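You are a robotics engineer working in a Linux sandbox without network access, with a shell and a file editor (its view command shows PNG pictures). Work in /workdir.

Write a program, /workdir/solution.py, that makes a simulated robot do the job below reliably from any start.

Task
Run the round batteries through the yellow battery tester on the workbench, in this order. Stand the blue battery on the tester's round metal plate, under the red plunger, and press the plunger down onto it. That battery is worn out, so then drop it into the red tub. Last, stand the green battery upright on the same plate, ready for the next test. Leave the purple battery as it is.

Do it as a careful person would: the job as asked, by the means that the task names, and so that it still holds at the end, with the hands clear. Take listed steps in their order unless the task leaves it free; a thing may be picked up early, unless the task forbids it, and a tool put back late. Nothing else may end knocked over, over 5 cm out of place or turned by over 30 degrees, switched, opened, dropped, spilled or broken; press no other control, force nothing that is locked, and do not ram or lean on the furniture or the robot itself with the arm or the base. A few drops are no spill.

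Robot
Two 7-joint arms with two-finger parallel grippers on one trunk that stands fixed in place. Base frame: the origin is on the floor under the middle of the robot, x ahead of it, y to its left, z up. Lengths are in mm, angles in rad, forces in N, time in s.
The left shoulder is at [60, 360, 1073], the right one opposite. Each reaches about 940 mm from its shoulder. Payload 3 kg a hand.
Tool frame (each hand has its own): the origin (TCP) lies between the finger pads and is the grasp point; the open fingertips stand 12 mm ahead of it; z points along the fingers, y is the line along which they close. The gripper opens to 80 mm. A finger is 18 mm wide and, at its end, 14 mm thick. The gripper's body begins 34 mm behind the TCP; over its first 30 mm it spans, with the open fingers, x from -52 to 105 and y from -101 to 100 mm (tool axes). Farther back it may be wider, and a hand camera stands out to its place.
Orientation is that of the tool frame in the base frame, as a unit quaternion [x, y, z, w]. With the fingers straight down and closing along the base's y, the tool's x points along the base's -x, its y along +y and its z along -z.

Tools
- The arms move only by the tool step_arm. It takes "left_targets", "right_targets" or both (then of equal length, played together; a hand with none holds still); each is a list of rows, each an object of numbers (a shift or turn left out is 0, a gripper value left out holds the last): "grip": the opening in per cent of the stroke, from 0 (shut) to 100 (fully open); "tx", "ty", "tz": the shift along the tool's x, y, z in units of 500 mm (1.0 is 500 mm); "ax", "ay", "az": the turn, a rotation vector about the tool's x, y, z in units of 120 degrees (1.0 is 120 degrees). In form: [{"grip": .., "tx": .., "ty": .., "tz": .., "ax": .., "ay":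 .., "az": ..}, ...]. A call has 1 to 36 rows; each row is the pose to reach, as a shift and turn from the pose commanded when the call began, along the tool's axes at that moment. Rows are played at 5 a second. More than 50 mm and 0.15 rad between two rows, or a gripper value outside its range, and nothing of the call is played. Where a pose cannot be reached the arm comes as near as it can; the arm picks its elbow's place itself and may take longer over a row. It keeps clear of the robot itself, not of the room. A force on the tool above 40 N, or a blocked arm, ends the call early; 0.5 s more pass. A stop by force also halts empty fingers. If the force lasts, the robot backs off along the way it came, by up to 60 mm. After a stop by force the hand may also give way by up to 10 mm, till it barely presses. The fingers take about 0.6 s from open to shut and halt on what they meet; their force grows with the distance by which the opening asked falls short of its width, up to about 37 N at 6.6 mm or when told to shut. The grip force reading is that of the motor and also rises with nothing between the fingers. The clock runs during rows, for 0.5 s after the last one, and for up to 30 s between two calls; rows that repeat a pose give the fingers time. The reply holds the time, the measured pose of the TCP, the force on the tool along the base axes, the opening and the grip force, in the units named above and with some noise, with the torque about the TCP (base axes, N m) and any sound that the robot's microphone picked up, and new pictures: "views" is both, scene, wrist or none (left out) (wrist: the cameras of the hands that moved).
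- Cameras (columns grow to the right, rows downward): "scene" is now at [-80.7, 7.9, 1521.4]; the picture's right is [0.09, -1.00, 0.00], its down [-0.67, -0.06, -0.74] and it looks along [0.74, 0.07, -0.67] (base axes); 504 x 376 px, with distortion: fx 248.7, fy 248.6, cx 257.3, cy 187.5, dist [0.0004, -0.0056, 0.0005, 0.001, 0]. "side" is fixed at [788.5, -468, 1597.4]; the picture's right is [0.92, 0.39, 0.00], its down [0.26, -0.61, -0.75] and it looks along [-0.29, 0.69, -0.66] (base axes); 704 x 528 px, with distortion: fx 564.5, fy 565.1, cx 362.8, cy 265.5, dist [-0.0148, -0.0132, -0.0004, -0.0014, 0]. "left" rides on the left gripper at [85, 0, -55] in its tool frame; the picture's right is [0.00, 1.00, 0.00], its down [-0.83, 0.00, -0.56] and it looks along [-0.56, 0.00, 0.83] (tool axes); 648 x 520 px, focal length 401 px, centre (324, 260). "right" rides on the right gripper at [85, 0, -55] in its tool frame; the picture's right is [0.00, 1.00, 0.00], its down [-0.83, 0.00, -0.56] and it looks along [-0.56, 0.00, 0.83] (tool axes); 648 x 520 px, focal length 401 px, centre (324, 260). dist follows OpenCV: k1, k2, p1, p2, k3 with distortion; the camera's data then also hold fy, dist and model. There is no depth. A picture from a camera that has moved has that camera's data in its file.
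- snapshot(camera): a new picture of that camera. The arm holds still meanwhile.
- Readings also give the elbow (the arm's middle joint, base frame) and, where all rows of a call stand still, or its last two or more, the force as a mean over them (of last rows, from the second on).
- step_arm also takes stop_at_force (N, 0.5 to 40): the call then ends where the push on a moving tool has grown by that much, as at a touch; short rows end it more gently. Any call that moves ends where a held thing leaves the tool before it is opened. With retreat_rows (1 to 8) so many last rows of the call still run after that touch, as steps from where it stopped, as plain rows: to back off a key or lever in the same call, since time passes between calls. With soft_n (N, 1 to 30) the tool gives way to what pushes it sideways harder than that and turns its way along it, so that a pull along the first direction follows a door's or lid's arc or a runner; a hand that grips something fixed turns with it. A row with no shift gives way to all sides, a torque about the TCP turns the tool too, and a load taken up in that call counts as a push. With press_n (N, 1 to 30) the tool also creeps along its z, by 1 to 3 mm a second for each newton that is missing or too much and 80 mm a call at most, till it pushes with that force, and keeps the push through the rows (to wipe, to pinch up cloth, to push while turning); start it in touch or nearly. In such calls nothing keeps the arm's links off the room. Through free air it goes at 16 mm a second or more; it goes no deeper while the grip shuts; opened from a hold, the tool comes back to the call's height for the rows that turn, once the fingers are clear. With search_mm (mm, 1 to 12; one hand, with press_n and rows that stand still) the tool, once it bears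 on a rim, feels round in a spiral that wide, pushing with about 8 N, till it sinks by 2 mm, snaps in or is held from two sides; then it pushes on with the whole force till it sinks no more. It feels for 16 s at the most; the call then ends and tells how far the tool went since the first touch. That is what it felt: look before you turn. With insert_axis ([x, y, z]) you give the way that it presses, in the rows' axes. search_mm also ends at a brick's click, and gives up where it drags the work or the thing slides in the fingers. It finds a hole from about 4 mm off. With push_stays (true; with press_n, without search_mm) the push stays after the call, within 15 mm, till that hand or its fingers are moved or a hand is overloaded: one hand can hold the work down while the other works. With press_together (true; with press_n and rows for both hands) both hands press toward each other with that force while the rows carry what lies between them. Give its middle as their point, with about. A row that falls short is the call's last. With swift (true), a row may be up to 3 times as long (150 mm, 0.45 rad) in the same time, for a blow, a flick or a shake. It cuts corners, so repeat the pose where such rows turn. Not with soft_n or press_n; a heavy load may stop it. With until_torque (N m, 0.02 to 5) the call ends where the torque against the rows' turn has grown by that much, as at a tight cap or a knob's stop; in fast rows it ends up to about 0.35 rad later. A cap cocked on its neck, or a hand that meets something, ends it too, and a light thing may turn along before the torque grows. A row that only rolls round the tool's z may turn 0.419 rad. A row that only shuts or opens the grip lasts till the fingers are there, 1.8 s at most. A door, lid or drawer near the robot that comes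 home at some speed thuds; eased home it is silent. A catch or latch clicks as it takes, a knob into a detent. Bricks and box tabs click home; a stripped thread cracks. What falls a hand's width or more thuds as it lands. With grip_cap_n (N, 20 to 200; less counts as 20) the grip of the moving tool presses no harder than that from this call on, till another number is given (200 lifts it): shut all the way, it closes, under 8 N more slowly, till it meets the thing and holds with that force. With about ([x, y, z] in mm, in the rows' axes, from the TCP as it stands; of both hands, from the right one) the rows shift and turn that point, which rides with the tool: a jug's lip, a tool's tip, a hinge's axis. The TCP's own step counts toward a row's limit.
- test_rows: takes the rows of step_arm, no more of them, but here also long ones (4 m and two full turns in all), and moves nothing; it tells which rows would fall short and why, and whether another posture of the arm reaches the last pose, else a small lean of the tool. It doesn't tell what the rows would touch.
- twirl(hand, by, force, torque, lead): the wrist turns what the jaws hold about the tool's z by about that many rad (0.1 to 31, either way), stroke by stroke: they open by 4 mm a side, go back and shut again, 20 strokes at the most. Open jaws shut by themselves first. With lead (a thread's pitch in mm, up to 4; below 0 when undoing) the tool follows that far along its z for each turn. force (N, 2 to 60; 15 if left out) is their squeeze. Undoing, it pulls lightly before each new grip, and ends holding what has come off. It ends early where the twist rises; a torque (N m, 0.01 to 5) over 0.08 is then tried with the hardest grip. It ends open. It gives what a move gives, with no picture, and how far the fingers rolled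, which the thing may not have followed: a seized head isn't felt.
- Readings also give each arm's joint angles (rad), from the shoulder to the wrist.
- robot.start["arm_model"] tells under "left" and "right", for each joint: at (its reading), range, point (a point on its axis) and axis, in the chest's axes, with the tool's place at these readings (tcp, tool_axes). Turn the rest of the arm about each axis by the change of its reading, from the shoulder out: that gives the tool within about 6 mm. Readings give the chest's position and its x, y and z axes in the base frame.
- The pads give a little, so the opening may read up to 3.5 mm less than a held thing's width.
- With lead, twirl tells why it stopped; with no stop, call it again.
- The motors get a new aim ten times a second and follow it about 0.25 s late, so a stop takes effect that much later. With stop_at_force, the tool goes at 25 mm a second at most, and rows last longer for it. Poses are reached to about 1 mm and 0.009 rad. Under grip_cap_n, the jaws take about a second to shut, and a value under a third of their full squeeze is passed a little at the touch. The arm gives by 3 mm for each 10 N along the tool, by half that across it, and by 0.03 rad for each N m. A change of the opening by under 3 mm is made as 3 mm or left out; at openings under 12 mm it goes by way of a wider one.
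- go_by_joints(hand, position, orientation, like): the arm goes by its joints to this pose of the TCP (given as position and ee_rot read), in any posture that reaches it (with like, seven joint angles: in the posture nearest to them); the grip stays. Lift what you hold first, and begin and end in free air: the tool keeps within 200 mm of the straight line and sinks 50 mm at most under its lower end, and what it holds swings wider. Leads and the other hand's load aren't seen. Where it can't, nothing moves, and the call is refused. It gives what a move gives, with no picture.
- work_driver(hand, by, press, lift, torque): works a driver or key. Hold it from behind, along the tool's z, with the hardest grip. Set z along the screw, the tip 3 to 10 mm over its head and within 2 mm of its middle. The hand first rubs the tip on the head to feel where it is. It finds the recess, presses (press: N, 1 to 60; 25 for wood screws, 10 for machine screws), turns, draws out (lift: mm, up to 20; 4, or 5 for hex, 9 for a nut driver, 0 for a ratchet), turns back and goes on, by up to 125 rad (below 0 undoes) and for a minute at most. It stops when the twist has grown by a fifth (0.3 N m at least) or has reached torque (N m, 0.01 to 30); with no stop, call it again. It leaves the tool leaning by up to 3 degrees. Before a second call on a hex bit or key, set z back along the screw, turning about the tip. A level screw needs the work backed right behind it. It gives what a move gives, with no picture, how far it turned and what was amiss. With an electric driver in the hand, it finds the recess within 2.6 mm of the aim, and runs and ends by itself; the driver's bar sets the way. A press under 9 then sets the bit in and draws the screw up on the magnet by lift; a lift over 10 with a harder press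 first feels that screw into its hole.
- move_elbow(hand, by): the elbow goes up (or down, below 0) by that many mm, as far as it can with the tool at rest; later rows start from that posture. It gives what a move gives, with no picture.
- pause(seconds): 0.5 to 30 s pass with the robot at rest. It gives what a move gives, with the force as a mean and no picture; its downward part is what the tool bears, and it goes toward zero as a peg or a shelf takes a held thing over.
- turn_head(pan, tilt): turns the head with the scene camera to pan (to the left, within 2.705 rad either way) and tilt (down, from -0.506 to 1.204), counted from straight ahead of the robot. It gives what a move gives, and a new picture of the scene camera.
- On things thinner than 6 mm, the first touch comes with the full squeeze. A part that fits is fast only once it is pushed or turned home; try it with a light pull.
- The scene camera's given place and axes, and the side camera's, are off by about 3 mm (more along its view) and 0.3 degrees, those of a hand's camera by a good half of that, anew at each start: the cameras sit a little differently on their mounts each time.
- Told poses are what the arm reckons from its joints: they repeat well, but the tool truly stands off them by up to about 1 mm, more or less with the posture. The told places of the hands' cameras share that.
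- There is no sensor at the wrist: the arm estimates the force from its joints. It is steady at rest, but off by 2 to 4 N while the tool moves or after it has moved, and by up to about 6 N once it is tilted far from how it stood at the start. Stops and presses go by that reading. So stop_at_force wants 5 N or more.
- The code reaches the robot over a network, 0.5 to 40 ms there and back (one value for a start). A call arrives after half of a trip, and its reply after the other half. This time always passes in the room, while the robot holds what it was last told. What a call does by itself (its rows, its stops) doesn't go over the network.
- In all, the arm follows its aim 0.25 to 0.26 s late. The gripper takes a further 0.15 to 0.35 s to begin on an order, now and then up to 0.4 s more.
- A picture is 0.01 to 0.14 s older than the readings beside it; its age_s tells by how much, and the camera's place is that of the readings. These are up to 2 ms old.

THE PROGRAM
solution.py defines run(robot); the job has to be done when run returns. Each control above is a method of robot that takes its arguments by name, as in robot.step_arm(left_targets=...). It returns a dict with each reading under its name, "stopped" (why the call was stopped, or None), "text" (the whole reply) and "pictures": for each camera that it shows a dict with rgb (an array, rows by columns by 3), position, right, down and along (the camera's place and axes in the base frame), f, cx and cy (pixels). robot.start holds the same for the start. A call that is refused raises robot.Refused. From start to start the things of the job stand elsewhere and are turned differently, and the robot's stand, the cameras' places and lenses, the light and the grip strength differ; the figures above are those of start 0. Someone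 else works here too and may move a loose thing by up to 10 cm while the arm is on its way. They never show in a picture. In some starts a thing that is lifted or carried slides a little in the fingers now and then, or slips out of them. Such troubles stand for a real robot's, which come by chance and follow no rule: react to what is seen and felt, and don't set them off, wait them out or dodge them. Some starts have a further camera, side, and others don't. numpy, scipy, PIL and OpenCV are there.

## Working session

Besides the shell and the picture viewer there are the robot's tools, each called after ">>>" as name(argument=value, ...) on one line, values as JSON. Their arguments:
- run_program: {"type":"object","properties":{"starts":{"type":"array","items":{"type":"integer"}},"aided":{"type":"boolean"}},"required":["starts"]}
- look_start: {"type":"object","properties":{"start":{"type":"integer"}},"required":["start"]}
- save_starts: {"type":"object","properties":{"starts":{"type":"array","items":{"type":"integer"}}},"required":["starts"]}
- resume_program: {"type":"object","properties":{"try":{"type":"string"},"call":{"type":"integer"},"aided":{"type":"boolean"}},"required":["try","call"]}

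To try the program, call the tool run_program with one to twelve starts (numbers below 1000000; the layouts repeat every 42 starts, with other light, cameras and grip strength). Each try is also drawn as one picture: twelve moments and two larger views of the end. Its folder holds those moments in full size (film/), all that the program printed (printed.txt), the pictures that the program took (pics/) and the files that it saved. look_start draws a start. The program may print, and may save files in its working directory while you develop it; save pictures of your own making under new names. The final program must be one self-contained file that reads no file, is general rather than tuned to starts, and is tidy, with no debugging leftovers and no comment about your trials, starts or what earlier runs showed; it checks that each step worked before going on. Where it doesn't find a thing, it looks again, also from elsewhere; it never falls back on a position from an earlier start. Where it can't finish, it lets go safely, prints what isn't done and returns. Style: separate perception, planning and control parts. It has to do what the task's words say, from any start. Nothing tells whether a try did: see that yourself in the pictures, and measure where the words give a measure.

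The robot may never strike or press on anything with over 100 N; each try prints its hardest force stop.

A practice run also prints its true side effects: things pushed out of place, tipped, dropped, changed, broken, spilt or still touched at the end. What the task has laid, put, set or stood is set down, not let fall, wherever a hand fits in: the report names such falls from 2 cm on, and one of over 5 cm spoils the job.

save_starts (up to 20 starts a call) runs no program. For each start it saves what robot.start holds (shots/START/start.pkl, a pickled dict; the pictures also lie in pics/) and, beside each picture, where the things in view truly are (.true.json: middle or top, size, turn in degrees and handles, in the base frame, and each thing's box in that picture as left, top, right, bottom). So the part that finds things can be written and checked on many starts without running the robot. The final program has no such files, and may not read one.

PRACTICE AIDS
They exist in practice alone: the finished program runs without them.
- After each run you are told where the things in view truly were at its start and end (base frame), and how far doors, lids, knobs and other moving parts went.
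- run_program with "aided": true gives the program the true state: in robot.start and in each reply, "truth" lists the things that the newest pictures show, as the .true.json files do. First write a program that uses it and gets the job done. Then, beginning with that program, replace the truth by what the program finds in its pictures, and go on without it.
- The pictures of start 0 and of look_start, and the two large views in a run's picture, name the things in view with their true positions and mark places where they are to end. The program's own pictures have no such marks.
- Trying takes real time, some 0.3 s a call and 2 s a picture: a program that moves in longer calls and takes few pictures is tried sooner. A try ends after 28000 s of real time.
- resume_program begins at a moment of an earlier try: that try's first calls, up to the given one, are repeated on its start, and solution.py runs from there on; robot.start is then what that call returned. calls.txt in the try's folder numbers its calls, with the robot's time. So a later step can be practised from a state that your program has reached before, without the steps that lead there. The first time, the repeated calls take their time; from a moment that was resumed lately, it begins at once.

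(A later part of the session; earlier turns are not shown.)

```bash
cd /workdir; cat src/b_perception.py
```

```text
# ======================================================================================
# Perception
# ======================================================================================

# Shades as log(red/green), log(green/blue) and log brightness, with the bench at WOOD.
WOOD = np.array([0.21, 0.38, 0.0])
PALETTE = {
    "wood": [WOOD, (0.25, 0.43, -0.4), (0.28, 0.48, -0.75), (0.15, 0.32, 0.15)],
    "yellow": [(0.04, 0.55, 0.3), (0.1, 0.75, 0.2), (0.2, 0.85, 0.05), (0.24, 1.2, -0.05),
               (0.3, 0.95, -0.4), (0.33, 1.5, -0.45)],
    "red": [(0.62, 0.07, 0.0), (1.0, 0.08, -0.3), (1.35, 0.1, -0.8), (0.9, 0.25, -0.6),
            (1.3, 0.42, -0.7)],
    "blue": [(-0.08, -0.24, -0.3), (-0.02, -0.2, -0.65), (-0.28, -0.4, -0.5),
             (-0.7, -0.5, -0.5)],
    "green": [(-0.14, 0.35, -0.45), (-0.12, 0.7, -0.8), (-0.5, 0.95, -0.9), (-0.5, 0.6, -0.5),
              (-0.08, 0.8, -0.4), (-0.08, 1.25, -0.45)],
    "purple": [(0.3, -0.27, -0.45), (0.65, -0.65, -0.7)],
    "bare": [(0.02, 0.04, 0.45), (0.04, 0.06, 0.1), (0.1, 0.17, 0.1), (0.07, 0.09, -0.35),
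             (0.14, 0.15, -0.2)],
    "dark": [(0.05, 0.07, -0.95), (0.08, 0.1, -1.6), (0.22, 0.4, -1.35), (0.22, 0.7, -1.1)],
    "teal": [(-0.5, 0.05, -0.5), (-1.0, 0.05, -0.6)],
}
SHADE_WEIGHTS = np.array([1.0, 1.0, 0.45], np.float32)

# Per material: how much each colour speaks for it, and the colours of things that may hide it.
# Every other colour speaks against it.
MATERIALS = {
    "housing": ({"yellow": 1}, ("red", "bare", "blue", "green")),
    "black": ({"dark": 1}, ("red", "bare", "blue", "green")),
    "plunger": ({"red": 1}, ()),
    "tub": ({"red": 1}, ("bare", "blue", "green", "dark")),
    "metal": ({"bare": 1}, ("red",)),
    **{colour: ({colour: 1, "bare": 0.5}, ("red", "dark")) for colour in COLOURS},
    "held metal": ({"bare": 1}, ()),
    "held wrap": ({"blue": 1, "green": 1, "bare": 0.5}, ()),
}

Patch = namedtuple("Patch", "material points normals areas")

# score: the evidence covered (px); match: its mean, at best 1; shown: the share that is in view.
Fit = namedtuple("Fit", "pose score match shown")


class View:
    """A picture of a hand camera, sorted into colours."""

    def __init__(self, picture, tool, opening):
        self.camera = Pose(np.asarray(picture["position"], float), np.column_stack(
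            [picture["right"], picture["down"], picture["along"]]))
        self.focal = picture["f"]
        self.centre = np.array([picture["cx"], picture["cy"]]) - 0.5
        self.size = np.array(picture["rgb"].shape[1::-1])
        self.colours = self._sort_colours(picture["rgb"])
        self.bench = self._bench_mask()
        self.tool, self.free, self._evidence = tool, np.ones(self.bench.shape, np.float32), {}
        for side in (-1, 1):
            self.hide(tool.apply([
                (x, side * (opening / 2 + y), z) for x in (-11, 11)
                for y, z in ((-1, 13), (16, 13), (-1, -10), (4, -40), (30, -40))]))

    @staticmethod
    def _sort_colours(rgb):
        smooth = cv2.GaussianBlur(rgb.astype(np.float32), (0, 0), 0.7) + 8
        red, green, blue = np.log(smooth).transpose(2, 0, 1)
        shades = np.dstack([red - green, green - blue, np.log(smooth.mean(axis=2))])
        sample = shades[::4, ::4].reshape(-1, 3)
        wooden = np.linalg.norm(sample[:, :2] - WOOD[:2], axis=1) < 0.2
        shades += (WOOD - np.median(sample[wooden] if wooden.any() else sample, axis=0))
        planes = (shades * SHADE_WEIGHTS).transpose(2, 0, 1).copy()
        weights = {}
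        for name, references in PALETTE.items():
            gaps = [sum((plane - value) ** 2 for plane, value in zip(planes, reference))
                    for reference in np.array(references, np.float32) * SHADE_WEIGHTS]
            weights[name] = (np.min(gaps, axis=0) + 1e-3) ** -3
        total = sum(weights.values())
        return {name: weight / total for name, weight in weights.items()}

    def _bench_mask(self):
        """The convex outline of the largest stretch of wood, tester and tub."""
        ground = sum(self.colours[name] for name in ("wood", "yellow", "red")) > 0.5
        ground = cv2.morphologyEx(ground.astype(np.uint8), cv2.MORPH_OPEN, np.ones((25, 25)))
        outlines, _ = cv2.findContours(ground, cv2.RETR_EXTERNAL, cv2.CHAIN_APPROX_SIMPLE)
        mask = np.zeros_like(ground)
        if outlines:
            cv2.fillConvexPoly(mask, cv2.convexHull(max(outlines, key=cv2.contourArea)), 1)
        return mask

    def hide(self, points):
        """Leave out the pixels that something with these corners takes up."""
        pixels = self.project(points).round().astype(np.int32)
        cv2.fillConvexPoly(self.free, cv2.convexHull(pixels), 0)
        self._evidence = {}

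    def project(self, points):
        local = self.camera.local(points)
        return self.centre + self.focal * local[..., :2] / np.maximum(local[..., 2:], 1.0)

    def scale(self, point):
        """Pixels per mm at a point."""
        return self.focal / max(self.camera.local(point)[2], 1.0)

    def shows(self, point, margin=0.0):
        pixel, border = self.project(point), margin * self.scale(point)
        inside = np.all(pixel >= border) and np.all(pixel < self.size - 1 - border)
        return bool(inside and self.free[int(pixel[1]), int(pixel[0])])

    def ray(self, pixel):
        return unit(self.camera.R @ np.append((pixel - self.centre) / self.focal, 1.0))

    def meet(self, ray, level):
        return self.camera.p + ray * (level - self.camera.p[2]) / ray[2]

    def evidence(self, material, blur):
        """Two blurred maps: from -1 (not this material) to 1 (it is), and where that can be told."""
        key = material, round(2 * np.log2(max(blur, 0.7)))
        if key not in self._evidence:
            votes, covers = MATERIALS[material]
            told = 1 - sum((self.colours[name] for name in covers), np.zeros_like(self.free))
            vote = sum((1 + weight) * self.colours[name] for name, weight in votes.items()) - told
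            maps = np.dstack([vote * self.free, told * self.free])
            self._evidence[key] = cv2.GaussianBlur(maps, (0, 0), 2 ** (key[1] / 2))
        return self._evidence[key]

    def bare_radii(self, points):
        """How far (mm) there is nothing but wood round each of some points on the bench."""
        wood = np.pad((self.colours["wood"] * self.free > 0.3) * self.bench, 1)
        radii = cv2.distanceTransform(cv2.medianBlur(wood, 3), cv2.DIST_L2, 3)
        columns, rows = np.clip(self.project(points) + 1, 0, self.size + 1).astype(int).T
        return radii[rows, columns] * self.camera.local(points)[:, 2] / self.focal

    def blobs(self, colour, level, areas, gap):
        """Rays to the patches of a colour on the bench whose area (mm2) at a level is in range."""
        mask = (self.colours[colour] * self.free > 0.6) * self.bench
        mask = cv2.morphologyEx(mask, cv2.MORPH_OPEN, np.ones((2, 2)))
        span = int(gap * self.focal / max(self.camera.p[2] - level, 100.0)) | 1
        mask = cv2.morphologyEx(mask, cv2.MORPH_CLOSE, np.ones((span, span)))
        _, _, stats, middles = cv2.connectedComponentsWithStats(mask)
        found = []
        for area, middle in zip(stats[1:, cv2.CC_STAT_AREA], middles[1:]):
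            ray = self.ray(middle)
            if ray[2] < -0.3:
                area = area / self.scale(self.meet(ray, level)) ** 2 * (ray @ self.camera.axis)
                if areas[0] < area < areas[1]:
                    found.append((area, ray))
        return [ray for _, ray in sorted(found, key=lambda blob: -blob[0])[:5]]


def box_patches(material, box, spacing, faces=None):
    """Surface samples of a box's faces (each an axis and a side), without its underside."""
    patches = []
    for axis, side in faces or [(0, 0), (0, 1), (1, 0), (1, 1), (2, 1)]:
        grids = [centres(box[0][k], box[1][k], spacing) if k != axis else ([box[side][k]], 1)
                 for k in range(3)]
        points = np.array(list(product(*(grid[0] for grid in grids))), float)
        normals = np.tile(np.eye(3)[axis] * (2 * side - 1), (len(points), 1))
        areas = np.full(len(points), np.prod([grid[1] for grid in grids]))
        patches.append(Patch(material, points, normals, areas))
    return patches


def round_patch(material, start, end, spacing):
    """Surface samples of a line from (radius, z) to (radius, z), swept round the z axis."""
    start, run = np.array(start, float), np.subtract(end, start)
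    steps, width = centres(0, length(run), spacing)
    outward, upward = unit([run[1], -run[0]])
    points, normals, areas = [], [], []
    for radius, z in start + np.outer(steps, unit(run)):
        arcs, arc = centres(0, 2 * np.pi * radius, spacing)
        spokes = np.array([heading(angle) for angle in arcs / radius])
        points.append(spokes * radius + UP * z)
        normals.append(spokes * outward + UP * upward)
        areas.append(np.full(len(arcs), arc * width))
    return Patch(material, np.vstack(points), np.vstack(normals), np.concatenate(areas))


def keep(patch, chosen):
    return Patch(patch.material, patch.points[chosen], patch.normals[chosen], patch.areas[chosen])


class Model:
    """A thing's surface as samples, one patch for each material."""

    def __init__(self, patches, spacing):
        self.spacing, self.patches = spacing, []
        for material in dict.fromkeys(patch.material for patch in patches):
            parts = zip(*(patch[1:] for patch in patches if patch.material == material))
            self.patches.append(Patch(material, *map(np.concatenate, parts)))

    def seen_from(self, eye, pose, tester):
        """The samples of the thing in a pose that the tester doesn't hide from an eye."""
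        if tester is None:
            return self.patches
        patches = []
        for patch in self.patches:
            start = tester.local(pose.apply(patch.points + 2.0 * patch.normals))
            free = np.ones(len(start), bool)
            for box in TESTER_BOXES.values():
                hits = (np.array(box)[:, None] - start) / (tester.local(eye) - start + 1e-9)
                free &= hits.min(axis=0).max(axis=1).clip(0) >= hits.max(axis=0).min(axis=1)
            patches.append(keep(patch, free))
        return [patch for patch in patches if len(patch.points)]


def cell_model(wrap, metal, spacing):
    radius, foot = CELL_RADIUS, -CELL_HALF
    return Model([round_patch(wrap, (radius, foot), (radius, WRAP_END), spacing),
                  round_patch(wrap, (0, foot), (radius, foot), spacing),
                  round_patch(metal, (radius, WRAP_END), (radius, CAP_LEVEL), spacing),
                  round_patch(metal, (radius, CAP_LEVEL), (0, CAP_LEVEL), spacing)], spacing)


def tester_model(spacing):
    def rounded(name, lift=0.0, by=0.8):
        low, high = np.array(TESTER_BOXES[name], float)
        return low + (by, by, lift), high - by

    deck = TESTER_BOXES["base"][1][2]
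    base = [keep(patch, np.hypot(*patch.points[:, :2].T) > RING_RADII[1] + spacing / 2)
            for patch in box_patches("housing", rounded("base", lift=4), spacing)]
    display = box_patches("housing", rounded("display"), spacing, [(0, 1), (1, 0), (1, 1), (2, 1)])
    ring = round_patch("black", (RING_RADII[1], deck), (RING_RADII[0], deck), spacing)
    plunger = box_patches("plunger", rounded("plunger", 0.3, 0.3), spacing / 1.5)
    return Model(base + display + plunger + [ring], spacing)


def tub_model(spacing):
    foot, rim = (TUB_RADII[0], 0), (TUB_RADII[1], TUB_HEIGHT)
    return Model([round_patch("tub", foot, rim, spacing),
                  round_patch("tub", rim, (0, TUB_HEIGHT), spacing)], spacing)


# Each thing has a coarse model for the search and a fine one for the measurement.
MODELS = {
    "tester": [tester_model(spacing) for spacing in (8, 2.5)],
    "tub": [tub_model(spacing) for spacing in (8, 3)],
    "held": [cell_model("held wrap", "held metal", spacing) for spacing in (3, 1.2)],
    **{colour: [cell_model(colour, "metal", spacing) for spacing in (4, 1.5)]
       for colour in COLOURS},
}


def overlap(patches, blur, view, origins, axes):
    """Per pose, in px: the evidence that the patches cover, their area in view and in all."""
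    turns = (view.camera.R.T @ axes).transpose(0, 2, 1)
    shifts = view.camera.local(origins)[:, None]
    eyes = np.einsum("hij,hi->hj", axes, view.camera.p - origins)
    sums = np.zeros((len(origins), 3))
    for material, points, normals, areas in patches:
        local = points @ turns + shifts
        zoom = view.focal / np.maximum(local[..., 2], 20.0)
        facing = (eyes @ normals.T - np.sum(points * normals, axis=1)).clip(0)
        weights = facing * areas * zoom ** 3 / view.focal
        pixels = (local[..., :2] * zoom[..., None] + view.centre).astype(np.float32)
        values = cv2.remap(view.evidence(material, blur), pixels, None, cv2.INTER_LINEAR)
        sums[:, :2] += np.einsum("hp,hpc->hc", weights, values)
        sums[:, 2] += weights.sum(axis=1)
    return sums


def best_guess(name, views, poses):
    """That one of many rough poses of a thing which suits the views best."""
    model = MODELS[name][0]
    origins, axes = (np.array(part) for part in zip(*poses))
    scores = sum(overlap(model.patches, 0.7 * model.spacing * view.scale(origins[0]), view,
                         origins, axes)[:, 0] for view in views)
    return poses[np.argmax(scores)]


def refine(name, views, pose, slides, turns=(), stages=(0, 1), tester=None):
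    """Slide a thing along and turn it about the given directions till it suits the views best."""
    freedoms = np.array([np.r_[slide, 0, 0, 0] for slide in slides]
                        + [np.r_[0, 0, 0, np.multiply(axis, 0.03)] for axis in turns])
    for model in (MODELS[name][stage] for stage in stages):
        layers = [(model.seen_from(view.camera.p, pose, pose if name == "tester" else tester),
                   0.5 * model.spacing * view.scale(pose.p), view) for view in views]

        def moved(amounts, start=pose):
            twist = amounts @ freedoms
            return Pose(start.p + twist[:3], turn(twist[3:]) @ start.R)

        def overlaps(trial, layers=layers):
            return sum(overlap(*layer, trial.p[None], trial.R[None])[0] for layer in layers)

        simplex = np.vstack([np.zeros(len(freedoms)), np.eye(len(freedoms)) * model.spacing * 0.7])
        result = minimize(lambda amounts: -overlaps(moved(amounts))[0], simplex[0],
                          method="Nelder-Mead", options={
                              "initial_simplex": simplex, "xatol": model.spacing / 40,
                              "fatol": np.inf, "maxfev": 400})
        pose = moved(result.x)
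    score, seen, whole = overlaps(pose)
    return Fit(pose, score, score / max(seen, 1.0), seen / max(whole, 1.0))




def likeliest(fits):
    """Of several readings of the same pixels, the one that explains most."""
    return sorted(fits, key=lambda fit: fit.score)[-1:]


def best_fit(fits, match, shown):
    good = [fit for fit in fits if fit.match >= match and fit.shown >= shown]
    return max(good, key=lambda fit: fit.match * fit.shown, default=None)


def find_tester(views, level):
    """The tester's fit, or None. The bench's level need only be known roughly."""
    middle, fits = np.mean(TESTER_BOXES["base"], axis=0) * (1, 1, 0), []
    for view in views:
        for ray in view.blobs("yellow", level + 30, (3000, 25000), gap=25):
            spot = view.meet(ray, level + 30) - UP * 30
            seeing = [other for other in views if other is view or other.shows(spot)]
            readings = []
            for yaws in circle(32).reshape(8, 4):
                guess = best_guess("tester", [view], [
                    Pose(spot + shift - axes @ middle, axes)
                    for axes in turn(np.outer(yaws, UP)) for shift in level_grid(24, 5)])
                readings.append(refine("tester", seeing, guess, [EX, EY, UP], [UP], stages=[0]))
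            fits += [refine("tester", seeing, fit.pose, [EX, EY, UP], [UP])
                     for fit in likeliest(readings)]
    return best_fit(fits, 0.75, 0.5)


def find_tub(views, level):
    fits = []
    for view in views:
        for ray in view.blobs("red", level + 45, (2200, 14000), gap=6):
            spot = view.meet(ray, level + 45) - UP * 45
            guess = best_guess("tub", [view], [upright(spot + by) for by in level_grid(30, 7)])
            fits.append(refine("tub", [view], guess, [EX, EY]))
    return best_fit(fits, 0.75, 0.6)


def is_standing(cell):
    return cell.tilt < 0.05


def refine_resting(colour, views, cell, tester=None):
    """Refine a cell's place and, unless it stands on an end, its heading."""
    turns = [] if abs(cell.axis[2]) > 0.99 else [UP]
    return refine(colour, views, cell, [EX, EY], turns, tester=tester)


def cell_rays(colour, view, world):
    return view.blobs(colour, world.level + 20, (60, 2200), gap=12)


def find_cell(colour, views, world):
    """The fit of a cell that stands or lies on the bench, the tester or in the tub, or None."""
    rests = ([UP], CELL_HALF), ([-UP], CELL_HALF), ([heading(a) for a in circle(16)], CELL_RADIUS)
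    fits = []
    for view in views:
        for ray in cell_rays(colour, view, world):
            readings = []
            for floor, (axes, height) in product(world.floors(), rests):
                spot = view.meet(ray, floor + 16) - UP * 16
                if world.floor_under(spot) == floor:
                    guess = best_guess(colour, [view], [
                        along(spot + shift + UP * height, axis)
                        for axis in axes for shift in level_grid(15, 5)])
                    readings.append(refine_resting(colour, [view], guess, world.tester))
            fits += likeliest(fit for fit in readings if world.has_room(fit.pose))
    return best_fit(fits, 0.6, 0.6)


def crossings(colour, views, world):
    """The points near the bench at which two views both show a patch of a colour."""
    for one, other in combinations(views, 2):
        for ray, cross in product(cell_rays(colour, one, world), cell_rays(colour, other, world)):
            near, far = np.linalg.lstsq(np.column_stack([ray, -cross]),
                                        other.camera.p - one.camera.p, rcond=None)[0]
            ends = one.camera.p + near * ray, other.camera.p + far * cross
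            point = np.mean(ends, axis=0)
            if length(ends[0] - ends[1]) < 15 and -10 < point[2] - world.level < 90:
                yield point


def measure_cell(colour, views, world):
    """The fit of a cell in any attitude, from views that see it from different sides, or None."""
    resting = [refine_resting(colour, views, fit.pose, world.tester)
               for fit in (find_cell(colour, [view], world) for view in views) if fit]
    starts = [fit.pose for fit in likeliest(resting)]
    for point, pitches in product(crossings(colour, views, world), ((0.4, 0.9), (1.3, 1.8, 2.3))):
        axes = [np.sin(pitch) * heading(yaw) + np.cos(pitch) * UP
                for pitch in pitches for yaw in circle(16)]
        starts.append(best_guess(colour, views, [
            along(point + 5 * axis + shift + UP * rise, axis)
            for axis in axes for shift in level_grid(6, 3) for rise in (-10, -3)]))
    leaning = [refine(colour, views, start, [EX, EY, UP], start.R.T[:2], tester=world.tester)
               for start in starts]
    leaning = [fit._replace(score=fit.score * 0.93, pose=along(fit.pose.p, fit.pose.axis))
               for fit in leaning if world.has_room(fit.pose)]
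    return best_fit(likeliest(resting + leaning), 0.5, 0.4)


def measure_hold(view, load):
    """How a cell sits in the fingers (its pose in the tool's frame), or None if it doesn't show."""
    slid = refine("held", [view], view.tool @ load, view.tool.R.T)
    turned = refine("held", [view], slid.pose, view.tool.R.T, [view.tool.R[:, 1]])
    fit = turned if turned.score > 1.12 * slid.score else slid
    return view.tool.inverse() @ fit.pose if fit.match > 0.6 else None


def find_in_tub(view, tub):
    """The fit of a blue cell that stands or lies in the tub, or None."""
    floor = tub.p + UP * TUB_WALL
    if not view.shows(floor) or view.ray(view.project(floor))[2] > -0.9:
        return None
    guess = best_guess("held", [view], [
        along(floor + shift + UP * height, axis)
        for axis, height in [(UP, CELL_HALF)] + [(heading(a), CELL_RADIUS) for a in circle(12)]
        for shift in level_grid(24, 9) if length(shift) < 26])
    return best_fit([refine_resting("held", [view], guess)], 0.4, 0.5)


class World:
    """What is known of the bench and the things on it."""

    def __init__(self):
        self.level = ROUGH_LEVEL
        self.poses = {}
        self.last_places = {}
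        self.grid = np.array(list(product(range(400, 1100, 30), range(-600, 600, 30))), float)
        self.bare = np.zeros(len(self.grid), bool)

    @property
    def tester(self):
        return self.poses.get("tester")

    def floors(self):
        return self.level, self.level + PLATE_TOP, self.level + TUB_WALL

    def over_tester(self, point):
        low, high = np.array(TESTER_BOXES["base"])[:, :2]
        local = self.tester.local(point)[:2] if self.tester else np.inf
        return bool(np.all((low < local) & (local < high)))

    def over_tub(self, point):
        return "tub" in self.poses and level_distance(point, self.poses["tub"].p) < TUB_RADII[0]

    def floor_under(self, point):
        return self.floors()[1 if self.over_tester(point) else 2 if self.over_tub(point) else 0]

    def has_room(self, cell):
        """Whether a cell can be in a pose without sinking into the bench or the tester."""
        core = cell.apply(cell_outline(shrink=4))
        if self.tester and distances("tester", self.tester.local(core)).min() == 0:
            return False
        return core[:, 2].min() > self.level

    def bench_grid(self):
        return np.column_stack([self.grid, np.full(len(self.grid), self.level)])

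    def bare_spots(self):
        return self.bench_grid()[self.bare]

    def forget(self, name):
        if name in self.poses:
            self.last_places[name] = self.poses.pop(name).p

    def observe(self, views, names):
        """Measure those of the named things that the views show, and tell which they are."""
        seen = set()
        for name in names:
            fit = self._follow(name, views) or self._find(name, views)
            if fit:
                seen.add(name)
                self.poses[name] = fit.pose
                if name == "tester":
                    self.level = fit.pose.p[2]
        for view in views:
            self.bare |= view.bare_radii(self.bench_grid()) > 40
        return seen

    def _follow(self, name, views):
        """The fit of a thing that is still about where it was."""
        pose = self.poses.get(name)
        views = [view for view in views if pose and view.shows(pose.p + UP * 10)]
        if not views:
            return None
        if name == "tester":
            return best_fit([refine(name, views, pose, [EX, EY, UP], [UP])], 0.8, 0.5)
        if name == "tub":
            pose = upright([*pose.p[:2], self.level])
            return best_fit([refine(name, views, pose, [EX, EY])], 0.8, 0.5)
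        if is_standing(pose):
            pose = Pose(np.array([*pose.p[:2], self.floor_under(pose.p) + CELL_HALF]), pose.R)
        least = 0.5 if self.over_tester(pose.p) else 0.7
        return best_fit([refine_resting(name, views, pose, self.tester)], least, 0.5)

    def _find(self, name, views):
        if name == "tester":
            return find_tester(views, self.level)
        if name == "tub":
            return find_tub(views, self.level)
        fit = find_cell(name, views, self)
        if fit is None and name == "blue" and name not in self.poses and "tub" in self.poses:
            return find_in_tub(views[0], self.poses["tub"])
        return fit
```

```bash
cd /workdir; cat src/c_planning.py src/d_control.py
```

```text
# ======================================================================================
# Planning
# ======================================================================================

# The hand holds a cell from the side, leaning, so that both fit under the plunger.
USUAL_LEAN = np.radians(57)
# Seen from the tester's front, the hand comes in at this angle, between display and post.
ENTRY_ANGLE = np.radians(37)
SLIGHT, NARROW, WIDE = 34, 38, 64
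MARGINS = (6.0, 4.0, 2.0)

# lean: from the cell's axis; height: of the TCP over the cell's foot; back: behind its axis.
Grasp = namedtuple("Grasp", "lean height back")
USUAL_GRASPS = [Grasp(USUAL_LEAN, 35, 3), Grasp(np.radians(64), 37, 5)]
OTHER_GRASPS = [Grasp(side * lean, height, 4 * np.sin(side * lean)) for height in (30, 20, 41, 10)
                for lean in np.radians([90, 75, 105, 45, 120, 20, 135, 160]) for side in (1, -1)]

# path: the way in, up to the grasp; out: the way out; ahead: the way on to the cell's goal.
Pick = namedtuple("Pick", "hand opening path out ahead")


def tool_axes(yaw, lean):
    """The tool's axes when its camera faces along a heading and it leans that way from plumb."""
    z = np.sin(lean) * heading(yaw) - np.cos(lean) * UP
    x = np.cos(lean) * heading(yaw) + np.sin(lean) * UP
    return np.column_stack([x, np.cross(z, x), z])


def grasp_pose(grasp, roll):
    """The tool's pose in the frame of the cell."""
    return Pose(UP * (grasp.height - CELL_HALF) - grasp.back * heading(roll),
                tool_axes(roll, grasp.lean))


def standing_lean(load):
    """The tool's lean at which its load stands upright."""
    return np.arctan2(load.axis[0], -load.axis[2])


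def backward(pose):
    """The level direction in which the fingers draw off."""
    ahead = unit(np.cross(UP, pose.R[:, 1]))
    return -ahead if ahead @ pose.axis > 0 else ahead


def holding(load, point, axes):
    """The tool's pose with these axes that puts the middle of its load at a point."""
    return Pose(point - axes @ load.p, axes)


def between(start, end, step, swing):
    """Even steps, no longer than step (mm) and swing (rad), from one pose to another."""
    rotation = turn_between(start.R, end.R)
    count = int(np.ceil(max(length(end.p - start.p) / step, length(rotation) / swing, 1)))
    return [Pose(start.p + share * (end.p - start.p), start.R @ turn(share * rotation))
            for share in np.arange(1, count + 1) / count]


def sampled(path, step=10.0, swing=0.1):
    return [pose for leg in zip(path, path[1:]) for pose in between(*leg, step, swing)]


def box_skin(low, high, spacing):
    """Points on a box, each with a radius of nought."""
    lines = [np.linspace(a, b, int(np.ceil(abs(b - a) / spacing)) + 1) for a, b in zip(low, high)]
    points = np.array(list(product(*lines, [0.0])))
    return points[np.any((points[:, :3] == low) | (points[:, :3] == high), axis=1)]


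@lru_cache(maxsize=None)
def hand_body(opening):
    """The hand as points and balls (x, y, z, radius), with every place the wrist may take."""
    sections = (0, 14, -8, 12), (0, 20, -22, -12), (2, 26, -36, -26)
    finger = np.vstack([box_skin((-9, opening / 2 + inner, low), (9, opening / 2 + outer, top), 5)
                        for inner, outer, low, top in sections])
    parts = [finger, finger * (1, -1, 1, 1)]
    parts += [box_skin((-17, -101, -44), (17, 101, -36), 9),
              box_skin((-28, -101, -95), (28, 101, -50), 16),
              box_skin((-52, -25, -95), (-22, 25, -45), 10),
              box_skin(CAMERA_PLACE - 13, CAMERA_PLACE + 13, 13),
              [(0, 0, z, 45) for z in (-120, -160, -200)],
              [(*(WRIST_OFFSET * heading(angle) - WRIST_DEPTH * UP), 52) for angle in circle(16)]]
    return np.vstack(parts)


def cell_body(load, shrink=0.0):
    points = load.apply(cell_outline(shrink))
    return np.column_stack([points, np.zeros(len(points))])


def laden_body(opening, load):
    body = hand_body(round(opening))
    return np.vstack([body, cell_body(load)]) if load else body


class Chain:
    """An arm's joints as the robot describes them."""

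    def __init__(self, start, hand):
        model = start["arm_model"][hand]
        chest = Pose(np.array(start["chest position"]), np.transpose(start["chest axes"]))
        self.zero = np.array(model["at"])
        self.low, self.high = np.transpose(model["range"]) + [[0.1], [-0.1]]
        self.low[3] = max(self.low[3], 0.65)  # the elbow stays bent
        self.middle, self.half = (self.high + self.low) / 2, (self.high - self.low) / 2
        self.points, self.axes = chest.apply(model["point"]), np.array(model["axis"]) @ chest.R.T
        self.tool = chest @ Pose(np.array(model["tcp"]), np.transpose(model["tool_axes"]))
        self.shoulder = self.points[0]
        self.seeds = np.array([(0.3, 0.4, elbow, 1.6, forearm, 0.6, roll) for elbow, forearm, roll
                               in product((-0.7, 0.7), (-2.2, -1, 0, 1, 2.2), (-2.5, -0.8, 0.9))])

    def forward(self, postures):
        """Per posture: the TCP, the tool's axes, and a point on and the direction of each joint."""
        turns, shifts = np.tile(np.eye(3), (len(postures), 1, 1)), np.zeros((len(postures), 3))
        points, axes = [], []
        for point, axis, angles in zip(self.points, self.axes, (postures - self.zero).T):
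            points.append(turns @ point + shifts)
            axes.append(turns @ axis)
            turns = turns @ turn(np.outer(angles, axis))
            shifts = points[-1] - turns @ point
        return (turns @ self.tool.p + shifts, turns @ self.tool.R,
                np.stack(points, axis=1), np.stack(axes, axis=1))

    def solve(self, postures, pose, rounds):
        """Bring postures to a pose of the tool; also tell which got there, with the elbow up."""
        for _ in range(rounds):
            tcps, turns, points, axes = self.forward(postures)
            errors = np.hstack([(pose.p - tcps) / 300, Rotation.from_matrix(
                pose.R @ turns.transpose(0, 2, 1)).as_rotvec()])[..., None]
            effects = np.dstack([np.cross(axes, tcps[:, None] - points) / 300, axes])
            jacobians = effects.transpose(0, 2, 1)
            ease = -0.15 * ((postures - self.middle) / self.half)[..., None] ** 3
            steps = (ease + effects @ np.linalg.solve(
                jacobians @ effects + 1e-3 * np.eye(6), errors - jacobians @ ease))[..., 0]
            steps /= np.maximum(np.abs(steps).max(axis=1, keepdims=True) / 0.4, 1)
            postures = np.clip(postures + steps, self.low, self.high)
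        there = np.linalg.norm(errors[..., 0], axis=1) < 0.015
        return postures, there & (points[:, 3, 2] > self.shoulder[2])

    def may_reach(self, pose):
        return length(pose.p - WRIST_DEPTH * pose.axis - self.shoulder) < 805

    def postures(self, path, step=60.0):
        """Postures at a path's start from which the arm can follow it, the easiest first."""
        if not all(map(self.may_reach, path)):
            return []
        first, good = self.solve(self.seeds, path[0], 30)
        first = now = first[good]
        strain = np.zeros(len(first))
        for pose in sampled(path, step, 0.3):
            if len(now):
                now, good = self.solve(now, pose, 7)
                strain += np.sum(((now - self.middle) / self.half) ** 4, axis=1)
                first, now, strain = first[good], now[good], strain[good]
        return list(first[np.argsort(strain)])


class Planner:
    """Ways for the hands that are clear of the known things and within reach."""

    def __init__(self, world, start):
        self.world = world
        self.chains = {hand: Chain(start, hand) for hand in HANDS}

    # ---- room and reach

    def clearance(self, body, poses, things, floor):
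        """The least gap between a body in these poses and the things or a floor over the bench."""
        points = np.concatenate([pose.apply(body[:, :3]) for pose in poses])
        gaps = [points[:, 2] - self.world.level - floor]
        gaps += [distances(name, pose.local(points)) for name, pose in things.items()]
        return np.min(np.min(gaps, axis=0) - np.tile(body[:, 3], len(poses)))

    def is_clear(self, body, path, things, margin):
        """Whether a body keeps a margin from the things, and off the bench, along a path."""
        floor = 1.5 - margin
        return (self.clearance(body, path[-1:], things, floor) >= margin
                and self.clearance(body, sampled(path[:1] + path), things, floor) >= margin)

    def others(self, colour):
        return {name: pose for name, pose in self.world.poses.items() if name != colour}

    def reaches(self, hand, path):
        return bool(self.chains[hand].postures(path))

    def easy_yaw(self, hand, point):
        """The heading from which a hand best comes at a point."""
        natural = bearing(point - self.chains[hand].shoulder)
        if self.world.tester is None:
            return natural
        entry = self.world.tester.yaw + ENTRY_ANGLE
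        if self.world.over_tester(point):
            return entry
        return natural + np.clip(bearing(heading(entry - natural)) / 3, -0.4, 0.4)

    # ---- free moves

    def route(self, start, goal, body):
        """The lowest way from one pose to another with room to spare."""
        def room(poses):
            return self.clearance(body, poses, self.world.poses, floor=20)

        needed = min(15.0, room([start]) - 0.5, room([goal]) - 0.5)
        for height in self.world.level + np.array([0, 100, 135, 170, 210]):
            corners = [pose.shifted(UP * (height - pose.p[2]))
                       for pose in (start, goal) if pose.p[2] < height - 5]
            if room(sampled([start] + corners + [goal], step=15)) >= needed:
                break
        return corners + [goal]

    def aloft(self, pose):
        """A pose over the given one, high enough for a move by the joints."""
        straighten = turn(np.cross(pose.axis, -UP) * 0.45)
        return Pose(np.array([*pose.p[:2], max(pose.p[2], self.world.level + 235)]),
                    straighten @ pose.R)

    def escape(self, pose, body):
        """The roomiest way out of a tight place."""
        back = backward(pose) * 70
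        ways = [[UP * 70], [back, back + UP * 70], [pose.axis * -100]]
        paths = [[pose.shifted(by) for by in way] for way in ways]
        return max(paths, key=lambda path: min(5.0, self.clearance(
            body, sampled([pose] + path)[1:], self.world.poses, floor=-5)))

    def rest_pose(self, hand, pose):
        """Beside the bench, out of the other arm's way, with the hand turned as little as can be."""
        shoulder = self.chains[hand].shoulder
        place = np.array([shoulder[0] + 360, shoulder[1] * 1.25, self.world.level + 330])
        return Pose(place, tool_axes(0.0 if pose.R[0, 0] > 0 else np.pi, 0.0))

    def lookout(self, hand, point, yaw, distance, body):
        """A pose from which the hand's camera looks at a point along a heading, or None."""
        slant, leans = (0.1, (0.7, 0.5)) if self.world.over_tub(point) else (0.6, (USUAL_LEAN, 0.85))
        for away, lean in product((distance, distance + 50), leans):
            camera, axes = point - away * tool_axes(yaw, slant)[:, 2], tool_axes(yaw, lean)
            pose = Pose(camera - axes @ CAMERA_PLACE, axes)
            if self.is_clear(body, [pose], self.world.poses, 20) and self.reaches(hand, [pose]):
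                return pose
        return None

    def search_points(self):
        """Points that cover the part of the bench within reach."""
        return [np.array([x, y, self.world.level]) for x in (720, 900)
                for y in (0, -280, 280, -540, 540)]

    # ---- putting down

    def placings(self, hand, paths, load, things, opening=NARROW, margins=MARGINS):
        """Those ways of putting a held cell down that are clear and in reach, roomy ones first."""
        for margin in margins:
            tight = []
            for path in paths:
                if not (self.is_clear(hand_body(opening), path, things, margin)
                        and self.is_clear(cell_body(load), path[:-1], things, margin)):
                    tight.append(path)
                elif self.reaches(hand, path):
                    yield path
            paths = tight

    def onto_plate(self, hand, load, things):
        """Ways to stand a held cell on the plate, coming in level under the plunger."""
        tester, lean = self.world.tester, standing_lean(load)
        angles = sorted(np.radians(np.arange(-59, 100, 4)), key=lambda a: abs(a - ENTRY_ANGLE))
        ends = [holding(load, tester.p + UP * (PLATE_TOP + CELL_HALF),
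                        tool_axes(tester.yaw + angle, lean)) for angle in angles if 0.7 < lean < 1.2]
        paths = [[end.shifted(backward(end) * out + UP * rise)
                  for out, rise in ((105, 45), (60, 10), (0, 10), (0, 0))] for end in ends]
        return self.placings(hand, paths, load, things, margins=MARGINS[1:])

    def into_tub(self, hand, load, things):
        """Ways to bring a held cell as deep into the tub as the hand allows."""
        tub, paths = self.world.poses["tub"], []
        easy = self.easy_yaw(hand, tub.p)
        for height, lean, swing in product((68, 76, 90), (USUAL_LEAN, 0.6), (0, -0.4, 0.4, -0.8)):
            end = holding(load, tub.p + UP * height, tool_axes(easy + swing, lean))
            over = end.shifted(UP * (TUB_HEIGHT + 50 - height))
            paths.append([over.shifted(backward(end) * 100 + UP * 15),
                          over.shifted(backward(end) * 55), over, end])
        return self.placings(hand, paths, load, things, SLIGHT, MARGINS[1:])

    def onto_bench(self, hand, tool, load, things):
        """Ways to stand a held cell on a bare spot before the tester, or else to lay it there."""
        tester, lean = self.world.tester, standing_lean(load)
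        handy = tester.p - 160 * heading(tester.yaw + ENTRY_ANGLE)
        spots = [spot for spot in self.world.bare_spots() if all(
            distances(name, pose.local([spot + UP * 10]))[0] > 70 for name, pose in things.items())]
        for spot in sorted(spots, key=lambda spot: length(spot - handy))[:12:2]:
            for pitch, height in (0, CELL_HALF), (np.pi / 2, CELL_RADIUS), (-np.pi / 2, CELL_RADIUS):
                ends = [holding(load, spot + UP * height, tool_axes(yaw, lean + pitch))
                        for yaw in circle(12) if np.cos(lean + pitch) > 0.4]
                ends.sort(key=lambda end: length(turn_between(tool.R, end.R)))
                paths = [[end.shifted(UP * rise) for rise in (60, 12, 4)] for end in ends]
                for path in self.placings(hand, paths, load, things, margins=MARGINS[1:2]):
                    yield path[:2] + [path[2].shifted(-4 * UP)]

    # ---- picking up

    def way_to_grasp(self, cell, end, things, margin):
        """The finger opening and the ways in and out for a grasp, or None if there's no room."""
        load, back = end.inverse() @ cell, backward(end)
        ways = [[end.axis * -130, end.axis * -60], [back * 105 + UP * 45, back * 60],
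                [UP * 120, UP * 60]]
        for opening in (WIDE, NARROW):
            body = hand_body(opening)
            if not self.is_clear(body, [end], things, margin):
                continue
            for way in ways:
                path = [end.shifted(by) for by in way] + [end]
                if not (self.is_clear(body, path, things, margin)
                        and self.is_clear(body, path, {"cell": cell}, 2.0)):
                    continue
                for out in [UP * 45], [UP * 8, way[1] + UP * 8], [way[1]]:
                    out = [end.shifted(by) for by in out]
                    if (self.is_clear(hand_body(26), [end] + out, things, margin)
                            and self.is_clear(cell_body(load, 2), [end] + out, things, 0.1)):
                        return opening, path, out
        return None

    def picks(self, colour, cell, hands, grasps, goal=None):
        """Ways to pick a cell up, the easiest first; with a goal, those that lead straight to it."""
        things = self.others(colour)

        @lru_cache(maxsize=None)
        def onward(hand, grasp):
            return next(goal(hand, grasp_pose(grasp, 0).inverse(), things), None) if goal else []

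        for hand in hands:
            easy = tool_axes(self.easy_yaw(hand, cell.p), USUAL_LEAN)
            options = sorted(
                ((length(turn_between(easy, end.R)) + 0.25 * np.sqrt(rank), grasp, end)
                 for rank, grasp in enumerate(grasps)
                 for end in (cell @ grasp_pose(grasp, roll) for roll in circle(48))
                 if end.axis[2] < -0.35 and self.chains[hand].may_reach(end)),
                key=lambda option: option[0])
            for margin in MARGINS:
                tight = []
                for option in options:
                    _, grasp, end = option
                    if onward(hand, grasp) is None:
                        continue
                    way = self.way_to_grasp(cell, end, things, margin)
                    if way is None:
                        tight.append(option)
                    elif self.reaches(hand, way[1]):
                        yield Pick(hand, *way, onward(hand, grasp))
                options = tight

    # ---- pressing

    def presses(self, hand):
        """Ways to bring the shut fingertips onto the plunger, over the plate."""
        tester = self.world.tester
        top = tester.apply((3, 0, TESTER_BOXES["plunger"][1][2]))
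        for lean, angle in product((0.79, 0.5), (0, 0.3, -0.3, 0.6, -0.6)):
            axes = tool_axes(tester.yaw + angle, lean)
            end = Pose(top - axes @ FINGERTIP, axes)
            path = [end.shifted(-55 * heading(tester.yaw + angle) + UP * 25), end.shifted(UP * 10)]
            if (self.is_clear(hand_body(0), path, self.world.poses, 5)
                    and self.reaches(hand, path + [end.shifted(-30 * UP)])):
                yield path + [end]


# ======================================================================================
# Control
# ======================================================================================

BRISK, CALM, CAREFUL, CREEP = 36.0, 24.0, 12.0, 1.5  # mm per row
STROKE = 80.0
# The jaws stop just under a cell's width, so that a cell that slides isn't squeezed out.
SQUEEZE, HOLDING = 21.5, (24.0, 28.5)


class Setback(Exception):
    """A step went wrong in a way that another attempt may make good."""


class Unfinished(Exception):
    """The job can't be carried on."""


class Arm:
    """One arm, with checks on every move. load is a held cell's pose in the tool's frame."""

    def __init__(self, robot, hand):
        self.robot, self.hand, self.reading = robot, hand, robot.start
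        self.load = None

    @property
    def pose(self):
        return Pose(np.array(self.reading[f"{self.hand}_position"], float),
                    Rotation.from_quat(self.reading[f"{self.hand}_ee_rot"]).as_matrix())

    @property
    def opening(self):
        return self.reading[f"{self.hand}_opening"]

    @property
    def push(self):
        """The force with which the tool bears down."""
        return self.reading[f"{self.hand}_contact_force"][2]

    @property
    def body(self):
        return laden_body(self.opening, self.load)

    def holds_cell(self):
        return HOLDING[0] < self.opening < HOLDING[1]

    def view(self, reply=None):
        reply = reply or self.robot.snapshot(camera=self.hand)
        return View(reply["pictures"][self.hand], self.pose, self.opening)

    def _call(self, tool, **arguments):
        try:
            self.reading = tool(**arguments)
        except self.robot.Refused as refusal:
            raise Setback(f"a move of the {self.hand} arm was refused: {refusal}") from refusal
        if self.load and not self.holds_cell():
            raise Setback("the cell has slipped out of the fingers")

    def _targets(self, poses):
        here, rows = self.pose, []
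        for pose in poses:
            numbers = np.r_[here.local(pose.p) / 500, turn_between(here.R, pose.R) / np.radians(120)]
            rows.append(dict(zip(("tx", "ty", "tz", "ax", "ay", "az"), numbers.tolist())))
        return {f"{self.hand}_targets": rows}

    def can_follow(self, path):
        """Whether the arm gets along a path from the posture that it is in."""
        poses = sampled([self.pose] + path, step=200, swing=0.4)[:36]
        try:
            return "fall short" not in self.robot.test_rows(**self._targets(poses))["text"]
        except self.robot.Refused:
            return False

    def move(self, goal, step=CAREFUL, touch=None):
        """Go straight to a pose. With touch (N), stop at a contact and tell whether there was one."""
        guard = {"stop_at_force": touch} if touch else {}
        while True:
            poses = between(self.pose, goal, step, swing=0.11)
            self._call(self.robot.step_arm, **self._targets(poses[:36]), **guard)
            if self.reading["stopped"]:
                if touch:
                    return True
                raise Setback(f"a move was stopped: {self.reading['stopped']}")
            end = poses[:36][-1]
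            if length(self.pose.p - end.p) > 12 or length(turn_between(self.pose.R, end.R)) > 0.1:
                raise Setback(f"the {self.hand} arm fell short of its aim")
            if len(poses) <= 36:
                return False

    def follow(self, path, step=CAREFUL):
        for pose in path:
            self.move(pose, step)

    def swing_to(self, pose, posture):
        self._call(self.robot.go_by_joints, hand=self.hand, position=pose.p.tolist(),
                   orientation=Rotation.from_matrix(pose.R).as_quat().tolist(),
                   like=posture.tolist())

    def wait(self, seconds):
        self._call(self.robot.pause, seconds=seconds)

    def set_opening(self, opening):
        self.load = None
        if abs(opening - self.opening) > 1.5:
            self._call(self.robot.step_arm,
                       **{f"{self.hand}_targets": [{"grip": 100 * opening / STROKE}]})

    def close_on(self, cell):
        """Take hold of a cell; the fingers centre it and lay it parallel to the pads."""
        load = self.pose.inverse() @ cell
        self.set_opening(SQUEEZE)
        if not self.holds_cell():
            raise Setback("the fingers didn't close on the cell")
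        axis = unit(load.axis * (1, 0, 1))
        self.load = Pose(load.p * (1, 0, 1), np.column_stack([np.cross(EY, axis), EY, axis]))
```

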